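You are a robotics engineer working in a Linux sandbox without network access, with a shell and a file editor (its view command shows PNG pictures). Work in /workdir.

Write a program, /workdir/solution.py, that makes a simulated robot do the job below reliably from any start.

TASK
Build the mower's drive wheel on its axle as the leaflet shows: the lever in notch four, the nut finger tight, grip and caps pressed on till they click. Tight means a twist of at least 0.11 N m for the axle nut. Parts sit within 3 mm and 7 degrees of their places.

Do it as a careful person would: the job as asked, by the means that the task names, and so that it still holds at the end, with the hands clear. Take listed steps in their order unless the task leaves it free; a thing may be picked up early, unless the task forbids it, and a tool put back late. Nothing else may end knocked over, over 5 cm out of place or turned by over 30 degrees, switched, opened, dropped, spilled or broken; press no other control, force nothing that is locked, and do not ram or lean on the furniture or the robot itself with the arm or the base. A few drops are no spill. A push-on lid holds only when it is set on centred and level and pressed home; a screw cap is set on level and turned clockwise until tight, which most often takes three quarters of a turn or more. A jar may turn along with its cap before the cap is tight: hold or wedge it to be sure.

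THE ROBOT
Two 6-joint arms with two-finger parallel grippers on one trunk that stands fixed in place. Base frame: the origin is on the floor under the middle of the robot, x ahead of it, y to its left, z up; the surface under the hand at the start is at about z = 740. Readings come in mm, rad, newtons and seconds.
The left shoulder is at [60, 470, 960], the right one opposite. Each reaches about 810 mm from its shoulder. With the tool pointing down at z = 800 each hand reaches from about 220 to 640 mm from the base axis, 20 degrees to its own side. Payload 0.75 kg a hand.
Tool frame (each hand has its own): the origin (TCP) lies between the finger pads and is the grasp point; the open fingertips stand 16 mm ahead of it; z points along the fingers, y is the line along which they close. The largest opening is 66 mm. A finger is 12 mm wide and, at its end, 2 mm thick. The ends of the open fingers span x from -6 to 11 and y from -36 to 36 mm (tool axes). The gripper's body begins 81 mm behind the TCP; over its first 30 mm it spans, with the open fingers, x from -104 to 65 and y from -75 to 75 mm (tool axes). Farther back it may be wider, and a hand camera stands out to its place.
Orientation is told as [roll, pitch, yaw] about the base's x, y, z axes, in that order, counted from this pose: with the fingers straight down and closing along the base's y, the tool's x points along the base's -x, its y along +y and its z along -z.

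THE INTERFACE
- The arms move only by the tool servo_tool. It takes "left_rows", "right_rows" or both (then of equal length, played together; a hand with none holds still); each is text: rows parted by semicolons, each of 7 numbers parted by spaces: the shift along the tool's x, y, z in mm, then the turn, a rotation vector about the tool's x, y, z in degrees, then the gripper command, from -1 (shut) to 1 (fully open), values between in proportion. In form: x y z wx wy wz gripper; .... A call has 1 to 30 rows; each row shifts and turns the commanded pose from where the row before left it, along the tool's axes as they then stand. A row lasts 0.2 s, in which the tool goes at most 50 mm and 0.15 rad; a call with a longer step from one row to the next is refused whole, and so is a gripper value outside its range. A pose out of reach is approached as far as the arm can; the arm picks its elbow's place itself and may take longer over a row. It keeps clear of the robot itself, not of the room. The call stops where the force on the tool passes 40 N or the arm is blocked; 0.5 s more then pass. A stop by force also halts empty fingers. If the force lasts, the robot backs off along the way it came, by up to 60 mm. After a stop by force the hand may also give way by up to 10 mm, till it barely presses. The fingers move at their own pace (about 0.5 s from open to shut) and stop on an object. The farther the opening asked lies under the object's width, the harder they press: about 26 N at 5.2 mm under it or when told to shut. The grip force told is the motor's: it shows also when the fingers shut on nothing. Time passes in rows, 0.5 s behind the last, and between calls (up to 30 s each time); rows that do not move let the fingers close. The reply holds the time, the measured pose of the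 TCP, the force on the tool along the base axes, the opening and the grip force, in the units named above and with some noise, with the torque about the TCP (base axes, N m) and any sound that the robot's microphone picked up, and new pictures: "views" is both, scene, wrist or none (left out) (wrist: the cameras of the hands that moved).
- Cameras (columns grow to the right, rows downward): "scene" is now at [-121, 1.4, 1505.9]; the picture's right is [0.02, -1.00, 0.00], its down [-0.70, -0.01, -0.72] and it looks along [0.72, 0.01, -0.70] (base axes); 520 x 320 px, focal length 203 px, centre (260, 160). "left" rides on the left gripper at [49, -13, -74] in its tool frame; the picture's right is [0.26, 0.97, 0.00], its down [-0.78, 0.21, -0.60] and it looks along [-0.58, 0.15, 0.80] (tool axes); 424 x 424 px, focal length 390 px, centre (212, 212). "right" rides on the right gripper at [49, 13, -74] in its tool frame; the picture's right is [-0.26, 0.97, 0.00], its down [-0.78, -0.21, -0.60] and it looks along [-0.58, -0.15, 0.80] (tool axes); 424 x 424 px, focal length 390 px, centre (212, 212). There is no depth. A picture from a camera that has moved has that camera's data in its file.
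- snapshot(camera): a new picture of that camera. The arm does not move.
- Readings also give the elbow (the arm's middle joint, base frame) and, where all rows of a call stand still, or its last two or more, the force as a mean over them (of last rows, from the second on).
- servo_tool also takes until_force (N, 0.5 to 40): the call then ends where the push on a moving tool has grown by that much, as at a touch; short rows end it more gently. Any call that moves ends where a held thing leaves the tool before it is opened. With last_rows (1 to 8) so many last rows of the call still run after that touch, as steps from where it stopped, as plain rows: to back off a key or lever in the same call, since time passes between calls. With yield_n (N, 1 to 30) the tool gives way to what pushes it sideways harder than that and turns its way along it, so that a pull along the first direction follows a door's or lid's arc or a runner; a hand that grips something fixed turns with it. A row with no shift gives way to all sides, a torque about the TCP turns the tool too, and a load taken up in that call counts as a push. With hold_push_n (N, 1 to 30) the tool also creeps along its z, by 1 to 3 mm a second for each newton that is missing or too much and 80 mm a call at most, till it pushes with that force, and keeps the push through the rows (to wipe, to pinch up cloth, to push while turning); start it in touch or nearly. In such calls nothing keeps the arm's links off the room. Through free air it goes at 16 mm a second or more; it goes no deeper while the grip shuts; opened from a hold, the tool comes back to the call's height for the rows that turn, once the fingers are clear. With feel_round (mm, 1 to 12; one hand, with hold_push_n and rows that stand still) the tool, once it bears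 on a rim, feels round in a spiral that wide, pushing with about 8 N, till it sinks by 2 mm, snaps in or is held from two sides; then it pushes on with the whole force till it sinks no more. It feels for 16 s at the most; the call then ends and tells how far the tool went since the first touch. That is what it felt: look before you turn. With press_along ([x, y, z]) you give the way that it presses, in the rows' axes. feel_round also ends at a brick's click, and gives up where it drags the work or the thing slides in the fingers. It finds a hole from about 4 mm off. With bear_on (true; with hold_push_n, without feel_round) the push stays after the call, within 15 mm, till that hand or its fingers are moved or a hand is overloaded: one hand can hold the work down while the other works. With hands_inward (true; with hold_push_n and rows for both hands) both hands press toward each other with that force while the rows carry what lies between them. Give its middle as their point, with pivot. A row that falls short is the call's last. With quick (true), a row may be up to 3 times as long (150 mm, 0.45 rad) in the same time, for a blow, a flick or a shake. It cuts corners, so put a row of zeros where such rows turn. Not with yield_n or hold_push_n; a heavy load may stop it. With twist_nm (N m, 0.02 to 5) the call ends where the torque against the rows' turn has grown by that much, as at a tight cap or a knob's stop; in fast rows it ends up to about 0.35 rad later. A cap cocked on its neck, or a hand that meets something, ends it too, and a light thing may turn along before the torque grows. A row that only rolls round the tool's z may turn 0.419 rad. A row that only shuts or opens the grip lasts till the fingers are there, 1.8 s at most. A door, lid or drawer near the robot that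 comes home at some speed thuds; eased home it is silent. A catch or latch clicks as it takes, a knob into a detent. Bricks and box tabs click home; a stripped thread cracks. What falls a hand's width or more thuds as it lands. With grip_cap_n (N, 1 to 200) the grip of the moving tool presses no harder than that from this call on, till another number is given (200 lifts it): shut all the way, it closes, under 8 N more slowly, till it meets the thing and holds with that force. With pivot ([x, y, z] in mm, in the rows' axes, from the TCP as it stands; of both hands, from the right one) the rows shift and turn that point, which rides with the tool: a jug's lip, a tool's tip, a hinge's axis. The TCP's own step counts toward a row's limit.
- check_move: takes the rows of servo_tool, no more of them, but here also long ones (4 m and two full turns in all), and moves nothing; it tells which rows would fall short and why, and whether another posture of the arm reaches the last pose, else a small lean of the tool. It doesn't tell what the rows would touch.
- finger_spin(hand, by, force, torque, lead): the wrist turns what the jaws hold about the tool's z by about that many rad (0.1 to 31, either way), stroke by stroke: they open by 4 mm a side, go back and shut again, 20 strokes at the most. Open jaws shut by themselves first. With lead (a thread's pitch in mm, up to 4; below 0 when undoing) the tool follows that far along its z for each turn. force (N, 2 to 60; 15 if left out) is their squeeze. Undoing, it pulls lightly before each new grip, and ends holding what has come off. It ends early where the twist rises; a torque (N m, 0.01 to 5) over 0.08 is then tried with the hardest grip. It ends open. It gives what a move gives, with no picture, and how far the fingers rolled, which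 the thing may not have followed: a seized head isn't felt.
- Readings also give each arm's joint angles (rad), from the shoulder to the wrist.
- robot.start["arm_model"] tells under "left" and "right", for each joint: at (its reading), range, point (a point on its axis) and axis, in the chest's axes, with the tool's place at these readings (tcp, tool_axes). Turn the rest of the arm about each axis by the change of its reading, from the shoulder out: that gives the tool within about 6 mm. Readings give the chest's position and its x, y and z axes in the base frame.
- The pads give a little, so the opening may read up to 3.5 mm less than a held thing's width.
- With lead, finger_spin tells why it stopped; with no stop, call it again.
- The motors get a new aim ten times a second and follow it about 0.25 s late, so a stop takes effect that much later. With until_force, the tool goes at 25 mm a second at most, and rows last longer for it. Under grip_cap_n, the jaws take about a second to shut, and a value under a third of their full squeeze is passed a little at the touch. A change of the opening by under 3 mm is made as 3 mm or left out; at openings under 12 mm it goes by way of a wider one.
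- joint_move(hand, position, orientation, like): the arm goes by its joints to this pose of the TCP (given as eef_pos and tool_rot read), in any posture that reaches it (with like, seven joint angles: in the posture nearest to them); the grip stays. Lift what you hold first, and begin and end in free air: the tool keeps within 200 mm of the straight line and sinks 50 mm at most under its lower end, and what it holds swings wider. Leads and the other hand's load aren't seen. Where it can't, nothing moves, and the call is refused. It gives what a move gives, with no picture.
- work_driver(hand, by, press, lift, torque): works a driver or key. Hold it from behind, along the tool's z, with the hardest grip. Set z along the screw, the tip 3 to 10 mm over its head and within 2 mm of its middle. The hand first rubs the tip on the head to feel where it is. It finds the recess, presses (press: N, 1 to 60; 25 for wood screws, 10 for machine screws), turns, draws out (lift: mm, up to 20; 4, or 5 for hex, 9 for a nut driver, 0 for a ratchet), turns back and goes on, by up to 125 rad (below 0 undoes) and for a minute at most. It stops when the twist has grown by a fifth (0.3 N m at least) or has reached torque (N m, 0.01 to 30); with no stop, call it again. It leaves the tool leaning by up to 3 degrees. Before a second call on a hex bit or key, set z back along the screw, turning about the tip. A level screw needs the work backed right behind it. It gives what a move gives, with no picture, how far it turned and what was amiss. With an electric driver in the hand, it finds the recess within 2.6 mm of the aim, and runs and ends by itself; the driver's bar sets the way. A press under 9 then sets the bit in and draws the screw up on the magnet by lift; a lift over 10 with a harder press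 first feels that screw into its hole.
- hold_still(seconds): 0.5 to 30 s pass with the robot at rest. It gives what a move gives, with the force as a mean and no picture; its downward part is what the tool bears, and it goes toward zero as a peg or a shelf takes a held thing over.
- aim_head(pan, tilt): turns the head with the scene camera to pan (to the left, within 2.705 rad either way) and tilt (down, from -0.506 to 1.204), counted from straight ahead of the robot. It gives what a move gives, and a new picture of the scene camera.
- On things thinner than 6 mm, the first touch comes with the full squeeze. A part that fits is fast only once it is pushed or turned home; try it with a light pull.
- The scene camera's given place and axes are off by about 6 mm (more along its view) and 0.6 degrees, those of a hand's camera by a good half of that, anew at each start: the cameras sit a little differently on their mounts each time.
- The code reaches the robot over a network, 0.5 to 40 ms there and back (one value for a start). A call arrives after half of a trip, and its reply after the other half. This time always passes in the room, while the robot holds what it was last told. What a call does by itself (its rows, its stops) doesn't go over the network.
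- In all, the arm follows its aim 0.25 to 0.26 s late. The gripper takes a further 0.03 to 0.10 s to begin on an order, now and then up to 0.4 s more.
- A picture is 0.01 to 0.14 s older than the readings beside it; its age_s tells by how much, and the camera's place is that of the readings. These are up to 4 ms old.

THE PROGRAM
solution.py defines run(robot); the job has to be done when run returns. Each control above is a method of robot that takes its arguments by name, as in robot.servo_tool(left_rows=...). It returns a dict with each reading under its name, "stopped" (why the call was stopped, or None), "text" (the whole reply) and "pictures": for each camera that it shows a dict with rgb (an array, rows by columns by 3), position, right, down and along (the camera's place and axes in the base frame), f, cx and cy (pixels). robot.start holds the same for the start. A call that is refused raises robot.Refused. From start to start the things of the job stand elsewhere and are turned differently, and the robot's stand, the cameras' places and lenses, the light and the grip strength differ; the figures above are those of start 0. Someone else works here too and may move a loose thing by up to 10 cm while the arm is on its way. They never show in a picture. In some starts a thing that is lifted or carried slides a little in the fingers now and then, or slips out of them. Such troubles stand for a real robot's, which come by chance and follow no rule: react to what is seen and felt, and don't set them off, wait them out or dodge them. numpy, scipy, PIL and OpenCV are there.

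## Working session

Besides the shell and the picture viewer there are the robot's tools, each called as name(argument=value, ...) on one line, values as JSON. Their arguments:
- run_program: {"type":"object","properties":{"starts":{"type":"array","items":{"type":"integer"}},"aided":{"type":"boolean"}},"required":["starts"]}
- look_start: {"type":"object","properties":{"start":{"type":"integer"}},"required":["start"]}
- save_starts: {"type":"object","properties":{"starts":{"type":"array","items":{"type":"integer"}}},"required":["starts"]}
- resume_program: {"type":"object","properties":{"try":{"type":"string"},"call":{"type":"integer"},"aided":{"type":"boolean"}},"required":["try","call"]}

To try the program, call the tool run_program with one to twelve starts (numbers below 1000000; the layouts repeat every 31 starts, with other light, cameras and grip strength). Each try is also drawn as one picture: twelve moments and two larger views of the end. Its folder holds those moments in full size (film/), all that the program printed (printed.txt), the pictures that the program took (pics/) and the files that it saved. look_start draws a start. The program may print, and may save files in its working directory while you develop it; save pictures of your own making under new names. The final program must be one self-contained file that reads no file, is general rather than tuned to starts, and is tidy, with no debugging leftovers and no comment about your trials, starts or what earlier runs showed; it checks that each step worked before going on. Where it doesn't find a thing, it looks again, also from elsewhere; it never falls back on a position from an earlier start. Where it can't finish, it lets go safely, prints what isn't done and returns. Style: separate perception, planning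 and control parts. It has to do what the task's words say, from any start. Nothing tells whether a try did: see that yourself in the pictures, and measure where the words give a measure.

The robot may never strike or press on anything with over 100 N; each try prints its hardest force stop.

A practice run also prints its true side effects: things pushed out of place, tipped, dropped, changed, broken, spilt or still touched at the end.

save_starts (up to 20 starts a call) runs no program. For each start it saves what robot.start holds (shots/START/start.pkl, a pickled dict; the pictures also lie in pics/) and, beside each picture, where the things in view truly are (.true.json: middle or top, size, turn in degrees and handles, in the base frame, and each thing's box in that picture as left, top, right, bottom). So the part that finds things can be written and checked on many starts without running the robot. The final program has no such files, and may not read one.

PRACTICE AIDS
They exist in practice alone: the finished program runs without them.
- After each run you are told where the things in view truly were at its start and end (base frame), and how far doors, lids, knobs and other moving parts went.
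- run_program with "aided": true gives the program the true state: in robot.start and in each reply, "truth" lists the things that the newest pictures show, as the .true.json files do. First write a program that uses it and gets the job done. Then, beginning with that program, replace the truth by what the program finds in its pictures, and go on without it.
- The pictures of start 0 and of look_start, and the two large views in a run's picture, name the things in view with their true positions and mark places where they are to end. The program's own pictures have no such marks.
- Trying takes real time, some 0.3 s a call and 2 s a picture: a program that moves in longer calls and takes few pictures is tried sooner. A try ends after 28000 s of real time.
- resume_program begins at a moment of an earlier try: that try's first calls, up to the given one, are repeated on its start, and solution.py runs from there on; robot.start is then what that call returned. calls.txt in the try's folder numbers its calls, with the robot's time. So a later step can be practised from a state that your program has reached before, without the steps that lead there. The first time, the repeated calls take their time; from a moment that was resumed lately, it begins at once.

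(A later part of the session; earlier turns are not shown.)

```bash
cd /workdir && for s in 0 1 5 7 10; do echo "== $s"; ./nut 022_start$s | grep -v " held \|again" | grep -n "sweep\|cost" ; ./nut 022_start$s | grep -v " held \|again\|TRUTH" | tail -9 | cut -c1-150; done
```

```text
== 0
3: 594 axle nut left cost 0.7 lean 7.0 via None
8: 614 sweep [-50. 40. 60.]
 897 stroke 25 -35 [-0.02, -0.03, -0.02] 84.0 [ 0.7 -0.7 1.1 -0.1 0.2 -34.4] [-8.2 9.8 4. ] 16.2 1503.9  => 84.0 0 100.0
 906 stroke 25 -35 [-0.06, 0.01, 0.02] 83.1 [ 0.3 -0.3 0.2 -0. 0. -34.3] [-8.2 10.6 4.8] 16.2 1514.9  => 83.0 0 40.0
 915 stroke 26 -35 [-0.04, 0.07, -0.04] 83.0 [ 0.5 -0.6 0.1 0.1 0.3 -34.2] [-7.3 10.2 5.5] 16.2 1525.7  => 83.0 0 -20.0
 923 stroke 26 -35 [-0.09, -0.06, 0.03] 82.3 [ 0.3 -0.5 -0.6 -0.2 -0. -34.4] [-9.1 10.2 4.4] 16.2 1535.5  => 83.0 0 -80.0
 932 stroke 25 -35 [0.02, -0.06, 0.01] 82.3 [ 0.4 -0.4 -0.6 0. -0.2 -34.5] [-7.7 10.6 4.2] 16.2 1546.6  => 83.0 0 -140.0
 941 stroke 26 -35 [-0.09, 0.04, -0.03] 81.9 [ 0.6 -0.4 -1. 0.2 0.2 -34.5] [-8.2 11. 5.3] 16.2 1557.5  => 82.0 0 160.0
 950 stroke 25 -35 [-0.09, 0.0, 0.02] 81.3 [ 0.6 -0.5 -1.6 -0. 0.1 -34.4] [-7.2 10.7 4.5] 16.2 1568.5  => 82.0 0 100.0
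 959 stroke 25 -35 [0.05, 0.08, -0.14] 80.3 [ -2.7 -2.9 -2.6 -0.1 0.3 -34.7] [-5.4 5.7 6.3] 16.5 1580.2  => 82.0 0 95.0
 971 built axle nut 0.79 121 [ 0.1 -0. -0.3 0.8 0.5 5.5]
== 1
3: 532 axle nut left cost 0.8 lean 15.0 via None
8: 556 sweep [-45. 35. 60.]
 844 stroke 25 -35 [-0.1, -0.02, 0.03] 82.6 [ 0. -0.1 -0.3 -0. 0.1 -34.7] [-6.2 7.4 3.9] 16.1 1416.0  => 83.0 0 46.0
 853 stroke 25 -35 [0.1, -0.02, 0.05] 82.4 [ 0.1 -0.1 -0.4 -0.2 -0.1 -34.5] [-8.4 7.8 4.7] 16.1 1427.0  => 83.0 0 -15.0
 862 stroke 25 -35 [-0.23, -0.15, 0.05] 82.4 [ 0.2 -0.2 -0.5 -0.2 -0.1 -34.8] [-6.4 7.2 3. ] 16.1 1438.7  => 83.0 0 -75.0
 871 stroke 25 -35 [-0.14, 0.13, 0.07] 82.5 [ -0.1 -0.5 -0.4 -0.2 -0.4 -34.3] [-5.9 3.8 3.3] 16.1 1449.7  => 83.0 0 -135.0
 880 stroke 26 -35 [0.0, -0.18, 0.05] 82.1 [ 0.1 -0.4 -0.8 -0.4 -0. -34.5] [-5.9 7.2 3.9] 16.1 1461.0  => 82.0 0 165.0
 889 stroke 26 -35 [-0.01, -0.1, 0.06] 81.0 [ -0.1 -0.1 -1.9 -0.2 -0.2 -34.7] [-5.9 6.5 3.6] 16.1 1472.8  => 82.0 0 105.0
 898 STOP the torque grew by the amount asked
 899 stroke 25 -35 [-0.04, -0.04, 0.03] 80.9 [-0.4 -0.5 -1.9 -0.6 0.6 13.4] [ 0. 0.6 -0.4] 16.2 1483.2  => 82.0 0 95.0
 912 built axle nut 0.84 119 [ 0. 0.2 -0.3 0.1 0.8 6.1]
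== 5
3: 660 axle nut left cost 2.3 lean -30.0 via None
8: 688 sweep [-50. 50. 60.]
57:1075 sweep [-120. 120. 180.]
1075 sweep [-120. 120. 180.]
1076 stroke -0 -90 [0.13, -0.19, 0.08] 82.9 [ -2.1 2.5 1. 0.3 0.1 -88.9] [-2. 0.2 -1.5] 15.9 1811.1  => 82.0 0 -178.0
1084 STOP the torque grew by the amount asked
1085 stroke 90 -90 [-0.02, 0.22, 0.06] 81.9 [ 0.5 -0.8 -0.1 -0.4 -1.1 63.7] [ 4.1 4.1 -2.4] 16.2 1824.5  => 82.0 0 160.0
1093 STOP the torque grew by the amount asked
1094 stroke 65 -90 [-0.08, 0.18, 0.07] 81.6 [ 0.2 -0.1 -0.3 -0.7 -0.3 61.3] [ 3.6 2.4 -3.8] 16.1 1831.4  => 82.0 0 154.0
1102 STOP the torque grew by the amount asked
1103 stroke 62 -90 [-0.02, 0.17, 0.05] 81.8 [ 0.1 -0.3 -0.1 -0.5 -0.3 59.4] [1.3 2.7 0.1] 15.9 1838.3  => 82.0 0 151.0
1108 built axle nut 0.78 119 [-0.3 0.1 -0.4 0.2 -0.4 0.9]
== 7
3: 649 axle nut left cost 2.1 lean -30.0 via None
8: 670 sweep [-55. 50. 60.]
 962 stroke 27 -33 [0.0, -0.25, 0.05] 82.8 [ -0.4 -0. 0.4 0.1 0.2 -33. ] [-6.2 4.6 4. ] 16.1 1717.9  => 83.0 0 -17.0
 971 stroke 27 -33 [0.05, -0.16, 0.05] 82.5 [ -0.2 -0.2 0.2 -0.2 0.1 -32.9] [-5.5 3.4 4.4] 16.1 1729.0  => 83.0 0 -77.0
 980 stroke 27 -33 [-0.05, -0.17, 0.26] 82.3 [ -0.4 -0.1 -0.1 -0.6 0.2 -32. ] [-4.3 2.1 1.8] 16.1 1740.6  => 83.0 0 -135.0
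 989 STOP the torque grew by the amount asked
 990 stroke 28 -33 [-0.02, -0.14, 0.02] 82.4 [-1. 0.1 0. -0.1 0.8 26.3] [-5.2 6.6 -5.3] 16.2 1750.3  => 83.0 0 -135.0
1000 stroke 27 -33 [0.02, 0.0, -0.03] 90.4 [ 5. -6. 8. -1.3 -0.9 -14.4] [-2.8 2.6 -0.8] 0.0 1760.9  => 83.0 0 -135.0
1009 STOP the torque grew by the amount asked
1010 stroke 45 -33 [-0.09, -0.13, 0.04] 84.0 [-0.8 -0. 1.6 -0.4 0.7 23.6] [-2.7 3.7 -7.7] 16.2 1771.9  => 83.0 0 -135.0
1015 built axle nut 0.79 122 [ 0.2 -0.1 0.6 0.4 0.4 14.1]
== 10
3: 567 axle nut left cost 4.9 lean 15.0 via [314. 48. 740.]
5: 583 axle nut right cost 0.4 lean -7.0 via None
10: 605 sweep [-120. 120. 180.]
46: 818 sweep [-120. 120. 180.]
 817 down 85.6 [-2. -1. 3.7 -0.1 0.2 0.1] [-13.5 -11.1 9.1] 16.2 1573.5  => 83.0 0 92.0
 818 sweep [-120. 120. 180.]
 819 stroke 0 -90 [0.23, -0.24, 0.06] 85.4 [ -1.7 1.5 3.5 -0.2 0.3 -89.3] [-4.4 -0.9 -0.8] 16.2 1577.5  => 83.0 0 2.0
 828 stroke 90 -90 [0.11, -0.25, 0.04] 82.4 [ -0.5 -0. 0.4 -0.3 -0.3 -89.5] [-5.1 -5.1 0.5] 16.2 1598.0  => 82.0 0 -177.0
 837 stroke 90 -90 [-0.05, 0.09, -0.02] 79.9 [ -9.4 12.7 -2. 0.2 0.9 -86.6] [5.2 6.3 0.9] 0.0 1615.8  => 82.0 0 116.0
 845 STOP the torque grew by the amount asked
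 846 stroke 87 -90 [-0.13, 0.3, 0.08] 81.3 [ 1.2 -2.8 -0.6 -0.9 -0.1 73.2] [4.4 3.3 5.2] 16.4 1628.0  => 82.0 0 116.0
 855 stroke 77 -90 [-0.06, 0.05, -0.02] 82.8 [ 10.9 -15.2 0.9 -0.1 -1.6 -87.6] [4.8 4.5 1.3] 0.0 1642.7  => 82.0 0 118.0
 860 built axle nut 0.83 118 [ 0. -0.1 -0.3 0.2 0.6 27.2]
```

```bash
cd /workdir && for s in 5 10 17; do echo "== $s"; ./nut 022_start$s | grep -v "TRUTH" | grep -B5 -m2 "PRINT" | cut -c1-150; done; ./nut 022_start17 | grep "sweep\|cost\|built\|shut" | cut -c1-120
```

```text
== 5
1025 stroke 31 -30 [-0.03, -0.15, 0.06] 82.0 [ 0.2 -0.4 -0.6 0. 0.1 -29.5] [-9.2 8.2 2.7] 15.7 1738.6  => 82.0 0 -85.0
1032 held 0.85 145 15.9 [-0. -0.1 0.4 -0.4 -0.1 -0.2]
1032 again 82.3 [-0. -0.7 -0.3 0.1 -0.2 30.6] [-3.2 6.3 3.1] 15.9 1746.5  => 82.0 0 -84.0
1034 STOP the held thing left the tool
1035 stroke 31 -30 [0.09, 0.02, 0.05] 88.8 [ 2.8 0.4 6.2 -0.7 -0.2 7. ] [ 4.5 -7.9 0.1] 0.0 1749.9  => 82.0 0 -89.0
1040 PRINT the axle nut is not in the fingers, which stand at 0 mm
== 10
 690 stroke 90 -90 [0.12, -0.17, 0.01] 83.8 [ -0. -0. 0.9 -0.1 -0.3 -89.7] [-6.4 -6.6 0.5] 16.2 1388.7  => 84.0 0 -174.0
 697 held 0.8 150 16.0 [ 0. -0.1 0.8 -0. 2.1 0.2]
 697 again 83.8 [ 0.3 0.4 0.9 -2.4 0.4 89.2] [-7.2 -4.8 0. ] 16.0 1400.4  => 84.0 0 -174.0
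 699 STOP the held thing left the tool
 700 stroke 90 -90 [-0.01, 0.06, -0.03] 86.9 [ -0.2 0.9 4. 0.2 -0.3 -20.9] [-0.8 0.2 -1.1] 0.0 1406.0  => 83.0 0 89.0
 706 PRINT the axle nut is not in the fingers, which stand at 0 mm
--
 719 shut axle nut 16.4 off [ 0. -0. -1.4 0.7 -0.1 0.6]
 720 held 0.81 184 16.4 [-0.3 -0.2 -0.3 0.1 -0. -0.4]
 721 wiggled 83.7 [-0.3 0.2 1.7 -0.3 0.3 -0.2] [-3.4 -3.2 -0.5] 16.4 1438.9  => 83.0 0 89.0
 723 held 0.83 174 16.4 [-0.2 -0.1 0.8 0.1 2.6 -0.3]
 730 STOP the held thing left the tool
 731 PRINT the axle nut is not in the fingers, which stand at 0 mm
== 17
1065 stroke 32 -28 [0.03, -0.2, 0.26] 82.6 [ -0. 0.1 0.2 -0.3 0.3 -27.3] [-6.5 2.5 -0.1] 18.5 1956.4  => 83.0 0 -100.0
1072 held 0.54 204 18.5 [-3.1 -0.2 -0.4 1.9 33.4 -1.1]
1072 again 84.9 [ 2.4 -1.1 2.5 11.6 31.8 30.3] [-6.6 7.5 1.6] 18.5 1965.2  => 83.0 0 -100.0
1074 stroke 30 -28 [-0.27, 0.0, 0.23] 86.3 [ 2.4 -2.7 4. -0.2 -1. -1.5] [ 3.2 -6. -4.1] 16.0 1968.5  => 83.0 0 -100.0
1076 STOP the held thing left the tool
1081 PRINT the axle nut is not in the fingers, which stand at 0 mm
--
1116 dipped 101.4 [ 5. -7.7 19.4 -2.1 -1.9 -1.5] [-1.2 -1. 1.1] 0.0 2036.1  => 83.0 0 -97.0
1118 down 95.0 [ 2.4 -4.6 13. -1. -0.1 -0.7] [-2.2 -2.7 0.4] 0.0 2038.4  => 83.0 0 -97.0
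1120 down 96.8 [ 4.5 -3.4 14.8 -0.7 -1. -0.6] [-0.2 0.1 0.9] 0.0 2040.4  => 83.0 0 -97.0
1121 sweep [-15. 20. 60.]
1122 stroke -1 -28 [0.06, 0.03, 0.05] 102.8 [ -5.2 -17.7 20.8 -0.1 -1. -28.1] [-1.6 -3.8 0.8] 0.0 2042.5  => 83.0 0 -97.0
1128 PRINT the axle nut is not in the fingers, which stand at 0 mm
 719 axle nut left cost 2.2 lean -30.0 via None
 731 shut axle nut 16.2 off [ 0.3 0.1 -0.5 -1.6 0.7 0.7]
 745 sweep [-45. 50. 60.]
1087 built axle nut 0.77 83 [ 0. 0. 0.3 0.1 1.4 -8.5]
1097 shut axle nut 16.1 off [ 0.1 0. 0.2 -0.1 0.2 -1.4]
1121 sweep [-15. 20. 60.]
1136 built axle nut 0.84 107 [ 0. -0.1 0.6 0.7 -0.1 -4.4]
1148 shut axle nut 0.0 off [ -3.8 1.2 -6.1 -19.7 -4.1 -19.4]
1153 built axle nut 0.79 128 [-0.1 -0.2 0.7 0.4 0.6 -5.7]
1164 shut axle nut 0.0 off [ 0.4 1.1 -8.3 -19.3 -2.1 -18.2]
1169 built axle nut 0.73 137 [ 0. -0.1 0.8 0.8 -0.3 -3.8]
1181 shut axle nut 0.0 off [ 0.1 1.1 -8.7 -18.5 -2.4 -18. ]
1186 built axle nut 0.75 137 [ 0. -0.2 0.7 0.4 0.2 -5.3]
1198 shut axle nut 0.0 off [ 1.8 0.9 -3.6 -14.3 -0.1 -15.4]
1203 built axle nut 0.78 135 [ 0.1 -0.2 0.4 0.8 0.6 -5.8]
1215 shut axle nut 28.6 off [-15.2 0.7 4.1 -3.8 1.2 -21. ]
1220 built axle nut 0.8 121 [ 0.1 -0.1 0.4 0.8 0.9 -6.8]
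1230 shut axle nut 16.1 off [-0.9 -0. 0.5 1.2 2.5 -0.3]
1238 built axle nut 0.81 121 [ 0.1 -0.2 0.5 0.8 0.6 6. ]
```

```bash
cd /workdir && wc -l src/*.py && cat mk.sh && cat dev/devtail.py dev/opt.py
```

```text
   114 src/00_head.py
    53 src/05_kin.py
   161 src/10_solids.py
    51 src/12_bulk.py
   192 src/14_things.py
   192 src/20_fit.py
   123 src/25_calib.py
   167 src/30_find.py
   153 src/35_bench.py
   126 src/40_plan.py
   267 src/45_grasp.py
   215 src/50_arm.py
   138 src/60_scout.py
   482 src/70_job.py
  2434 total
#!/bin/bash
cd /workdir; cat src/*.py > solution.py; for f in "$@"; do cat dev/$f.py >> solution.py; done; python3 -m py_compile solution.py


import pickle as _pk, traceback as _tb, os as _os
np.set_printoptions(precision=1,suppress=True,linewidth=200)
LOG=[];MOVES=[];PUSHES=[];PEEK=False;LAST=99;_N=[0,0];_OUT=open('notes.txt','w')
def note(*a): print('%4d'%_N[0],*a,file=_OUT,flush=True)
def show(view,things):
    im=cv2.resize((255*(view.rgb[...,::-1]/255.)**.75).astype('u1'),None,fx=1.5,fy=1.5,interpolation=cv2.INTER_CUBIC)
    for (sh,T),col in zip(things,[(255,255,0),(255,0,255),(0,255,0)]):
        for u,v in view.project(carry(T,visible_edges(view,sh,T,[t for t in things if t[0] is not sh],pitch=5)[0]))*1.5: im[int(v-.5):int(v+1.5),int(u-.5):int(u+1.5)]=col
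    im=im[::-1,::-1].copy();cv2.putText(im,str(_N[0]),(5,25),0,.9,(0,255,255),2);_os.makedirs('show',exist_ok=True);_N[1]+=1;cv2.imwrite('show/%04d_%03d.jpg'%tuple(_N),im)
class Spy:
    def __init__(s,robot): s._r=robot;s.start=robot.start;s.Refused=robot.Refused;LOG.append(('start',{},robot.start))
    def __getattr__(s,name):
        f=getattr(s._r,name)
        def g(**kw):
            r=f(**kw);_N[0]+=1;LOG.append((name,kw,{k:v for k,v in r.items() if k!='pictures'}))
            if r['stopped']: note('STOP',r['stopped'].split('):')[-1].split(';')[0][:90])
            for l in r['text'].split('\n'):
                if 'sound' in l or 'click' in l or 'heard' in l: note('SOUND',l)
            return r
        return g
def savelog(): _pk.dump(LOG,open('log.pkl','wb'));_pk.dump(MOVES,open('moves.pkl','wb'));_pk.dump([p[:3]+({k:v for k,v in p[3].items() if k!='pictures'},)+p[4:] for p in PUSHES],open('pushes.pkl','wb'))
_run=run
_print=print
def print(*a,**k):
    _print(*a,**k)
    if 'file' not in k: note('PRINT',*a)
def run(robot):
    try: _run(Spy(robot))
    except Exception as e: note(_tb.format_exc()[-900:]);_print(repr(e)[:200])
    savelog()

RESUME=None
def _named():
    d={k:v for k,v in globals().items() if isinstance(v,Kind)}
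    for k,v in list(d.items()): d['up'+k]=upright(v);d['side'+k]=on_side(v)
    d.update({'step%d'%i:s for i,s in enumerate(STEPS)});d.update({'laid%d'%i:s for i,s in enumerate(LAID_OUT)})
    d.update({'cls'+k:v for k,v in globals().items() if isinstance(v,type) and v.__module__==Kind.__module__})
    return d
import types as _ty
def _rebuild(name): 
    c=globals()[name];return c.__new__(c)
def _enc(o,memo,ids):
    if id(o) in ids: return ('@',ids[id(o)])
    if isinstance(o,Spy): return ('@','robot')
    if id(o) in memo: return ('#',id(o))
    if type(o).__module__==Kind.__module__ and hasattr(o,'__dict__'):
        memo[id(o)]=None;memo[id(o)]=(type(o).__name__,{k:_enc(v,memo,ids) for k,v in o.__dict__.items() if k not in('edge_maps','openness')});return ('#',id(o))
    if isinstance(o,dict): return ('d',[(_enc(k,memo,ids),_enc(v,memo,ids)) for k,v in o.items()])
    if isinstance(o,(list,tuple,set)): return (type(o).__name__,[_enc(v,memo,ids) for v in o])
    return ('v',o)
def checkpoint(scout,tag=''):
    memo={};root=_enc(scout,memo,{id(v):k for k,v in _named().items()})
    _pk.dump((root,memo),open('state_%d.pkl'%_N[0],'wb'));note('CHECKPOINT',tag)
def restore(path,robot):
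    root,memo=_pk.load(open(path,'rb'));names=_named();names['robot']=robot
    objs={i:_rebuild(c) for i,(c,_) in memo.items()}
    def dec(e):
        t,v=e
        if t=='@': return names[v]
        if t=='#': return objs[v]
        if t=='d': return {dec(a):dec(b) for a,b in v}
        if t=='v': return v
        return {'list':list,'tuple':tuple,'set':set}[t](dec(x) for x in v)
    for i,(c,d) in memo.items(): objs[i].__dict__.update({k:dec(v) for k,v in d.items()})
    return dec(root)
def resumed(robot):
    import glob
    if robot.start['clock']<1: return None
    key='%.1f %s %s'%(robot.start['clock'],np.round(robot.start['left_eef_pos']),np.round(robot.start['right_eef_pos']))
    for f in sorted(glob.glob('/workdir/runs/*/state_*.pkl'),reverse=True)[:400]:
        if RESUME and not any(r in f for r in RESUME): continue
        s=restore(f,robot);r=s.rig.reading
        if abs(r['clock']-robot.start['clock'])<3 and all(norm(np.array(robot.start[side+'_eef_pos'])-r[side+'_eef_pos'])<1.5 for side in HANDS):
            _N[0]=int(f.split('_')[-1][:-4]);note('resume',f,robot.start['clock']-r['clock'],[np.array(robot.start[side+'_eef_pos'])-r[side+'_eef_pos'] for side in HANDS])
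            s.rig.reading=robot.start;return s
    raise RuntimeError('no state '+key)
def truth(rig,*names):
    for t in rig.reading.get('truth',[]):
        if any(n in str(t.get('name')) for n in names): note('   TRUTH',t['centre'],'yaw',t['yaw'],'tilt',t['tilt'],'z',t['foot_top_z'][0]-740)
def keep(tag,view,what,expected,bench,rig):
    kind=getattr(what,'kind',what);_os.makedirs('keep',exist_ok=True)
    ts=[t for t in rig.reading.get('truth',[]) if t['name']==kind.name]
    t=min(ts,key=lambda t:norm(np.array(t['centre'])-expected[:3,3])) if ts else None
    _pk.dump(dict(tag=tag,kind=kind.name,step=STEPS.index(what) if what in STEPS else None,pic=dict(rgb=view.rgb,f=view.focal,cx=view.centre[0],cy=view.centre[1]),camera=view.camera,tool=view.tool,opening=view.opening,expected=expected,
      fixture=bench.fixture.pose,built={STEPS.index(s):T for s,T in bench.built.items()},truth=t),open('keep/%04d_%s.pkl'%(_N[0],tag),'wb'))
def peek(hand):
    if not PEEK: return
    old=hand.rig.reading;r=hand.rig.call('snapshot',camera=hand.arm.side);hand.rig.reading={**old,'pictures':r['pictures'],'truth':r.get('truth',[])}
    T=hand.part_pose;ts=[t for t in r.get('truth',[]) if t['name']==hand.kind.name]
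    if ts:
        t=min(ts,key=lambda t:norm(np.array(t['centre'])-T[:3,3]));note('      true',t['foot_top_z'][0]-740,'tilt',t['tilt'],'yaw',t['yaw'])
    v=hand.arm.view();show(v,[(hand.kind.shape,T)]);keep('peek',v,hand.kind,T,hand.bench,hand.rig);hand.rig.reading=old
PEEK=True
```

```bash
cd /workdir && cat src/70_job.py
```

```text
# ====================================================================== control: handling the parts

class Lost(Trouble):
    """A part has to be looked for, beginning at `near`."""

    def __init__(self, message, near):
        super().__init__(message)
        self.near = np.array([near[0], near[1], TABLE])


class Hand:
    """An arm while it handles one part."""

    def __init__(self, scout, side, kind):
        self.scout, self.bench, self.rig, self.kind = scout, scout.bench, scout.rig, kind
        self.arm = scout.use(side)
        self.held = None

    @property
    def part_pose(self):
        return self.arm.tool @ self.held

    def grips(self):
        return -5 < self.arm.width - self.kind.width < 3.5

    def check_grip(self):
        if not self.grips():
            where, self.held = self.part_pose[:3, 3], None
            raise Lost(f"the {self.kind.name} is not in the fingers, which stand at {self.arm.width:.0f} mm", where)

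    def must(self, done):
        if not done:
            if self.held is not None:
                self.check_grip()
            raise Trouble(f"the {self.arm.side} arm was stopped: {self.arm.stop}")

    def widest(self, tool):
        """The widest opening that there is room for at a pose."""
        for opening in (OPENING, 56, 46):
            if opening > self.kind.width + 12 and clearance(tool[None], *hand_points(opening), self.bench.obstacles())[0] > 5:
                return opening
        return min(OPENING, self.kind.width + 12)

    def lower(self, goal, over):
        """Brings the fingertips down to a pose from `over` above it, and lines them up on the way."""
        arm, tip = self.arm, np.array([3.15, 0, 16.3])
        self.must(arm.slide(shifted(goal, over * UP), 8))
        if over > 14:
            self.must(arm.slide(shifted(goal, 7 * UP), 4))
        arm.line_up(tip, carry(goal, tip), 1.0)
        for _ in range(3):
            self.must(arm.dip(tip, carry(goal, tip)[2]))
            note("    lower", offset(arm.tool, goal)[:3], arm.load)  #D
            if abs(carry(arm.tool, tip)[2] - carry(goal, tip)[2]) < 1.0 or arm.load > 6:
                break

    def take(self, T, tool):
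        """Shuts the fingers, with the tool at this pose, on a part that lies at T."""
        arm, kind = self.arm, self.kind
        lowest = carry(tool, hand_points(kind.width)[0])[:, 2].min()
        arm.set_opening(kind.width + 2 * FINGER_GAP)
        self.lower(shifted(tool, max(0, TABLE + 0.1 - lowest) * UP), max(8, min(25, kind.height - kind.low + 5)))
        self.shut(T)
        note("  shut", kind.name, arm.width, "off", offset(self.held, inverse(tool) @ T) * (1, 1, 1, 57, 57, 57))  #D

    def shut(self, T):
        self.arm.set_opening(0)
        self.held = inverse(self.arm.tool) @ T
        self.held[1, 3] -= carry(self.held, (self.kind.at, 0, self.kind.low))[1]

    def pick(self, part, move):
        arm = self.arm
        hover = shifted(part.pose @ move.frame @ move.grasp, 40 * UP)
        arm.opening = self.widest(hover)
        self.scout.travel(arm, arm.linkage.joints(hover), picture=True)
        if not self.bench.confirm(part, arm.view(), 22):
            self.bench.remove(part)
            raise Lost(f"the {self.kind.name} is not where it was", part.middle)
        part.failed_grasps.append((arm.side, hover[:3, :3]))
        self.take(part.pose @ move.frame, part.pose @ move.frame @ move.grasp)
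        self.bench.remove(part, taken=self.grips())
        self.check_grip()
        self.must(arm.slide(shifted(arm.tool, 7 * UP), 3, free=False))
        self.must(arm.slide(shifted(arm.tool, 30 * UP), 8, picture=True))
        self.look()

    def look(self):
        """Sees how the part sits in the fingers now."""
        self.check_grip()
        view = self.arm.view()
        fit = fit_held(view, self.kind, view.tool @ self.held, [(FIXTURE, self.bench.fixture.pose)])
        note("  held", round(fit.support, 2), fit.count, self.arm.width, offset(inverse(view.tool) @ fit.pose, self.held) * (1, 1, 1, 57, 57, 57))  #D
        show(view, [(self.kind.shape, fit.pose), (FIXTURE, self.bench.fixture.pose)])  #D
        keep('held', view, self.kind, view.tool @ self.held, self.bench, self.rig)  #D
        if fit.support > 0.35:
            self.held = inverse(view.tool) @ fit.pose
        return view

    def bring(self, target, lift):
        """Carries the part to `lift` above the target; returns the target as it is turned to suit the arm."""
        for _ in range(3):
            turned = best_turn(self.arm.linkage, self.kind, target, self.held, self.bench.obstacles(), lift)
            if turned is None:
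                raise Trouble(f"the {self.kind.name} sits askew in the fingers")
            before = self.held
            try:
                self.scout.travel(self.arm, self.arm.linkage.joints(shifted(turned, lift * UP) @ inverse(self.held)),
                                  held_points(self.kind, self.held), picture=True)
            finally:
                self.check_grip()
            view = self.look()
            change = offset(self.held, before)
            if norm(change[:3]) < 4 and angle_between(self.held[:3, 2], before[:3, 2]) < 0.07:
                break
        if not self.kind.keyed:
            turned = turned @ pose(R=turn_z(rotvec(turned[:3, :3].T @ self.part_pose[:3, :3])[2]))
        return turned, view

    def release(self):
        self.arm.relax()
        self.arm.set_opening(self.kind.width + 8)
        self.held = None

    def rise(self, by):
        self.must(self.arm.slide(shifted(self.arm.tool, by * UP), 8))

    def rise_over(self, height):
        """Goes straight up till the fingers, and what they hold, are above this height."""
        points = hand_points(self.arm.opening)[0] if self.held is None else held_points(self.kind, self.held)
        self.rise(max(5, TABLE + height - carry(self.arm.tool, points)[:, 2].min()))

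    def set_down(self, target, rest):
        """Puts the part on the table, to be taken anew."""
        arm = self.arm
        goal = self.bring(target, 25)[0] @ inverse(self.held)
        self.must(arm.slide(shifted(goal, 5 * UP), 6))
        self.must(arm.slide(shifted(goal, -1.5 * UP), 2.5, free=False))
        place = self.part_pose
        self.release()
        self.rise(40)
        arm.opening = self.widest(arm.tool)
        arm.play([], 2, picture=True)
        part = Part(rest, place if rest.frame[2, 2] > 0.5 else pose(
            carry(place, (0, 0, self.kind.height / 2)), turn_z(math.atan2(place[1, 2], place[0, 2]))))
        self.bench.parts.append(part)
        if not self.bench.confirm(part, arm.view(), 22):
            self.bench.remove(part)
            raise Lost(f"the {self.kind.name} is not where it was put", part.middle)

    def back_off(self):
        """Frees the hand after something went wrong; what it holds goes back on the table."""
        self.arm.relax()
        if self.held is None or not self.grips():
            self.held = None
            self.arm.set_opening(max(self.arm.width, self.kind.width) + 8)
            self.rise_over(AXLE_TOP + 10)
            return
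        self.rise_over(AXLE_TOP + 10)
        self.look()
        kind = LEVER if self.kind is LEVER_BY_POST else self.kind
        for rest in [upright(kind)] + [on_side(kind)] * (kind is GRIP):
            place = spare_place(self.arm.linkage, self.bench, rest, self.held)
            if place is not None:
                self.set_down(place, rest)
                return
        raise Trouble(f"there is nowhere to put the {self.kind.name}")


class Fitter(Hand):
    """An arm while it builds in the part of one step. Heights count from the table."""

    def __init__(self, scout, side, step):
        super().__init__(scout, side, step.kind)
        self.step, self.seat = step, None

    @property
    def height(self):
        return self.part_pose[2, 3] - TABLE

    @property
    def home(self):
        return self.step.seat[2, 3]

    def tool_for(self, height, turn=0.0):
        """The tool's pose with the part on its shaft's axis at this height."""
        return shifted(self.seat @ pose(R=turn_z(turn)), (height - self.home) * UP) @ inverse(self.held)

    def report(self, tag):  #D
        note("  " + tag, round(self.height, 1), offset(self.part_pose, self.seat) * (1, 1, 1, 57, 57, 57), np.array(self.rig.reading[self.arm.side + "_contact_force"]), self.arm.width, self.rig.reading["clock"])  #D
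        peek(self)  #D

    def approach(self):
        """Brings the part over its shaft."""
        bench, step = self.bench, self.step
        seat, view = self.bring(bench.fixture.pose @ bench.seat(step), step.depth + 18)
        fixture = bench.sight_fixture(view, [(self.kind.shape, view.tool @ self.held)])
        self.seat = pose(carry(fixture, bench.seat(step)[:3, 3]), seat[:3, :3])
        self.must(self.arm.slide(self.tool_for(step.ledges[0] + 9), 4))

    def retake(self, T, tool):
        """Takes a part that is on its shaft but not in its seat, and frees it."""
        arm, step = self.arm, self.step
        arm.opening = self.kind.width + 2 * FINGER_GAP
        self.scout.travel(arm, arm.linkage.joints(shifted(tool, max(25, TABLE + step.ledges[0] + 10 - T[2, 3]) * UP)))
        self.take(T, tool)
        self.look()
        self.seat = self.bench.fixture.pose @ self.bench.seat(step)
        if not self.kind.keyed:
            self.seat = pose(self.seat[:3, 3], turn_z(heading(T)))
        if step.key and self.height < step.key + 3:
            self.must(arm.slide(shifted(arm.tool, (step.key + 3 - self.height) * UP), 3, free=False))
        self.wiggle(self.height + 3, 0.05 if self.kind.keyed else 0.3)
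        self.look()

    def pass_ledge(self, ledge):
        """Lowers the part past a ledge: by sight first, then by feel."""
        arm, free = self.arm, ledge == self.step.ledges[0]
        turn = (lambda: wrap(heading(self.seat) - heading(self.part_pose))) if self.kind.keyed else None
        for attempt in range(6):
            if self.height < ledge - 1.8:
                return
            if attempt:
                self.must(arm.slide(self.tool_for(ledge + 7), 4, free=False, picture=True))
                self.look()
            self.must(arm.slide(self.tool_for(ledge + 3.5), 4, free=free))
            arm.line_up(self.held[:3, 3], (*self.seat[:2, 3], TABLE + ledge), 0.6, turn, rounds=6 if free else 2)
            self.must(arm.dip(self.held[:3, 3], TABLE + ledge - 4, free=False))
            self.report("dipped %d" % ledge)  #D
            if self.height > ledge - 1.8:
                self.must(arm.slide(self.tool_for(ledge - 3), 1.5, free=False))
                self.report("slid")  #D
            if self.height > ledge - 1.8 and attempt:
                arm.feel(2 + 0.5 * attempt)
                self.look()
                self.report("felt")  #D
        if self.height > ledge - 1.8:
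            raise Trouble(f"the {self.kind.name} does not go onto its shaft")

    def wiggle(self, height, angle):
        """Turns the part to and fro while it bears lightly on its way to this height."""
        start = self.height
        turns = angle * np.sin(np.linspace(0, 1.5 * TURN, 25)[1:]) * np.linspace(1, 0.6, 24)
        heights = np.interp(range(24), (0, 3, 23), (start, height, height))
        self.must(self.arm.follow(self.arm.linkage.joints(np.array(list(map(self.tool_for, heights, turns))), LEAST_BEND), free=False))
        self.report("wiggled")  #D

    def thread(self):
        """Takes the part down its shaft, as far as it goes without force."""
        arm, step = self.arm, self.step
        for ledge in step.ledges:
            self.pass_ledge(ledge)
        if step.key:
            if self.height > step.key + 2:
                self.must(arm.slide(self.tool_for(step.key + 1), 4, free=False))
            self.wiggle(max(self.home, min(self.height, step.key) - 2.5), 0.05)
        goal, stalls = self.home + step.short, 0
        while self.height > goal + 1 and stalls < 2:
            before = self.height
            if stalls and not self.kind.keyed:
                self.wiggle(max(goal - 1.5, before - 6), 0.15)
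            else:
                self.must(arm.slide(self.tool_for(max(goal - 1.5, before - 8)), 3, free=False))
                self.report("down")  #D
            stalls = stalls + 1 if self.height > before - 2.5 else 0

    def tamp(self, height):
        """Presses the part, which stands at this height, home with the fingertips on its top.

        The grip sits beyond the plate's edge, so it is pressed toward the axle too, lest the lever tips.
        """
        arm, step, clicks = self.arm, self.step, self.rig.clicks
        inward = unit((self.bench.fixture.pose - self.seat)[:3, 3] * (1, 1, 0)) * (self.kind is GRIP)
        top = np.r_[self.seat[:2, 3], TABLE + height + self.kind.height] + 2 * inward
        self.rise_over(top[2] - TABLE + 4)
        tool, tip = tamping_pose(arm.linkage, arm.tool, top, arm.opening, self.bench.obstacles())
        self.must(arm.slide(shifted(tool, 8 * UP), 10))
        self.must(arm.slide(shifted(tool, 3.5 * UP), 3))
        arm.line_up(tip, top, 0.8)
        arm.set_opening(step.tamp)
        for _ in range(12):
            before = carry(arm.tool, tip)[2]
            self.must(arm.slide(shifted(tool, (before - 6 - top[2]) * UP), 3, free=False))
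            note("  tamp", carry(arm.tool, tip) - top, arm.load, arm.width, "lean", round(57 * math.asin(tool[2, 0])))  #D
            if arm.load > 4.5 or carry(arm.tool, tip)[2] > before - 1.5:
                break
        arm.press(tip, 35, lambda: self.rig.clicks > clicks, 0.4 * inward - UP)
        note("  tamped", carry(arm.tool, tip)[2] - self.kind.height - TABLE, self.home)  #D
        arm.relax()
        if step.tamp:
            arm.set_opening(step.tamp + 8)

    def screw(self):
        """Turns the nut down stroke by stroke, till it holds against the fingers."""
        arm, opening = self.arm, self.kind.width + 11
        arm.line_up(self.held[:3, 3], (*self.seat[:2, 3], TABLE + AXLE_TOP), 0.6)
        self.must(arm.slide(self.tool_for(AXLE_TOP + 3.5), 4))
        arm.line_up(self.held[:3, 3], (*self.seat[:2, 3], TABLE + AXLE_TOP), 0.6)
        self.must(arm.dip(self.held[:3, 3], TABLE + AXLE_TOP - 4, free=False))
        self.report("dipped")  #D
        for _ in range(2):
            self.must(arm.slide(self.tool_for(self.height - 6), 2, free=False))
            self.report("down")  #D
        turns = np.radians(np.arange(-120, 121, 5))
        first, last = widest_sweep(arm.linkage, np.array([self.tool_for(self.home, turn) for turn in turns]), opening,
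                                   self.bench.obstacles())
        span = max(1, min(3, (last - first) // 12)) * TURN / 6
        middle = (turns[first] + turns[last]) / 2
        note("  sweep", np.degrees([turns[first], turns[last], span]))  #D
        tight, hold = 0, self.held
        for stroke in range(40):
            now = rotvec(self.seat[:3, :3].T @ self.part_pose[:3, :3])[2]
            goal, height = middle - span / 2, self.height
            shares = eased(abs(now - goal), 0.12)
            way = [self.tool_for(height - 2.5 - 0.25 * (now - goal) * share, now + (goal - now) * share) for share in shares]
            turned = arm.follow(arm.linkage.joints(np.array(way), LEAST_BEND), free=False, twist_nm=0.25)
            self.report("stroke %.0f %.0f %s" % (now * 57.3, goal * 57.3, self.rig.reading[arm.side + "_wrist_torque"]))  #D
            tight = 0 if turned else tight + 1
            if tight >= 3:
                return
            T = self.part_pose
            now = rotvec(self.seat[:3, :3].T @ T[:3, :3])[2]
            back = round((middle + span / 2 - now) / (TURN / 6)) * TURN / 6
            height = self.height
            arm.relax()
            arm.set_opening(opening)
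            self.held = hold
            way = [self.tool_for(height, now + back * share) for share in eased(abs(back), 0.14)]
            self.must(arm.follow(arm.linkage.joints(np.array(way), LEAST_BEND)))
            self.shut(shifted(self.seat @ pose(R=turn_z(now + back)), (height - self.home) * UP))
            self.look()
            self.report("again")  #D

    def fit_on(self):
        """Takes the held part from over its shaft into its seat, and the hand away."""
        arm, step, clicks = self.arm, self.step, self.rig.clicks
        if self.kind is NUT:
            self.screw()
        else:
            self.thread()
        if self.kind is WHEEL:
            arm.press(self.held[:3, 3], 20, lambda: False)
        height = self.height
        self.release()
        if step.tamp is not None and not (step.clicks and self.rig.clicks > clicks):
            self.tamp(height)
        self.rise_over(max(step.ledges[0], self.home + self.kind.height) + 12)


# ====================================================================== the job

class Job:
    """Takes the leaflet's steps in their order, and checks each before it goes on."""

    def __init__(self, robot):
        self.rig = Rig(robot)
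        self.scout, self.hand = Scout(self.rig), None
        self.linkages = [arm.linkage for arm in self.rig.arms.values()]

    @property
    def bench(self):
        return self.scout.bench

    def plan(self, step, parts, keep_off=()):
        plans = [(part, next_move(self.linkages, self.bench, part, step, keep_off)) for part in parts]
        plans = [(part, move) for part, move in plans if move]
        if not plans:
            raise Trouble(f"no way to take the {step.kind.name}")
        part, move = min(plans, key=lambda plan: plan[1].cost)
        note(step.kind.name, move.side, "cost", round(move.cost, 1), "lean", np.degrees(math.asin(move.grasp[2, 0])).round(), "via", None if move.rest is None else move.target[:3, 3])  #D
        return part, move

    def shift(self, part, move):
        self.hand = Hand(self.scout, move.side, move.hold)
        self.hand.pick(part, move)
        self.hand.set_down(move.target, move.rest)

    def clear_way(self, step):
        """Moves aside the parts that this step would cover or hem in."""
        bench = self.bench
        coming = [bulk.placed(bench.fixture.pose @ bench.seat(step)) for bulk in step.kind.bulk]
        for part in list(bench.parts):
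            if part.kind is not step.kind and in_the_way(self.linkages, bench, part, coming):
                later = next(later for later in STEPS if later.kind is part.kind and later not in bench.built)
                self.shift(*self.plan(later, [part], coming))

    def fetch(self, step):
        """Brings a step's part over its shaft, by way of other places on the table if need be."""
        self.clear_way(step)
        for _ in range(4):
            part, move = self.plan(step, [part for part in self.bench.parts if part.kind is step.kind])
            if move.rest is None:
                self.hand = Fitter(self.scout, move.side, step)
                self.hand.pick(part, move)
                self.hand.approach()
                return
            self.shift(part, move)
        raise Trouble(f"the {step.kind.name} does not come within reach of its seat")

    def retake(self, step, found, tried):
        T = self.bench.fixture.pose @ found
        level = pose(T[:3, 3], turn_z(heading(T)))
        choice = second_grasp(self.linkages, self.bench, step.kind, level, tried)
        if choice is None:
            raise Trouble(f"no way to take the {step.kind.name} on its shaft")
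        self.hand = Fitter(self.scout, choice[0], step)
        self.hand.retake(level, choice[1])

    def recover(self, step, trouble):
        """Frees the hand and finds the step's part again; returns its pose if it is on its shaft."""
        near = trouble.near if isinstance(trouble, Lost) else None
        try:
            if self.hand:
                self.hand.back_off()
        except Lost as lost:
            near = lost.near
            self.hand.back_off()
        seat = carry(self.bench.fixture.pose, self.bench.seat(step)[:3, 3])
        if step.kind in self.bench.missing() and (near is None or norm((near - seat)[:2]) < 40):
            found = self.scout.inspect(step)
            if found is not None:
                return found
        if self.bench.missing():
            self.scout.hunt(near=seat if near is None else near)
        return None

    def build(self, step):
        found, tried, clicks = None, [], self.rig.clicks
        for _ in range(8):
            try:
                self.hand = None
                if found is None:
                    self.fetch(step)
                else:
                    self.retake(step, found, tried)
                tried.append(self.hand.arm.tool[:3, 1])
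                self.hand.fit_on()
                found, self.hand = self.scout.inspect(step), None
                if found is None:
                    raise Trouble(f"the {step.kind.name} does not show on its shaft")
                fault = misfit(step, self.bench.seat(step), found, self.rig.clicks > clicks)
                if not fault:
                    self.bench.built[step] = pose(self.bench.seat(step)[:3, 3], turn_z(heading(found)))
                    return
                print(f"the {step.kind.name} {fault}")
            except Trouble as trouble:
                print(trouble)
                found = self.recover(step, trouble)
        raise Trouble(f"the {step.kind.name} could not be seated")

    def survey(self):
        self.scout.find_fixture()
        self.scout.hunt(self.scout.calibrate("left") + self.scout.calibrate("right"))


def misfit(step, seat, found, clicked):
    """What is wrong with how a part sits; None if nothing is."""
    if found[2, 3] - seat[2, 3] > 2.5:
        return f"stands {found[2, 3] - seat[2, 3]:.0f} mm above its seat"
    if angle_between(found[:3, 2], UP) > 0.09:
        return "sits cocked"
    if step.kind.keyed and abs(wrap(heading(found) - heading(seat))) > 0.08:
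        return "is turned from its place"
    if step.clicks and not clicked:
        return "has not clicked"
    return None


def run(robot):
    job = resumed(robot)
    if not job:
        job = Job(robot)
        job.survey()
    for step in STEPS[:LAST]:
        if step not in job.bench.built:
            job.hand = None
            checkpoint(job, step.kind.name)
            job.build(step)
    job.hand = None
    checkpoint(job)
    job.scout.use(None)
```

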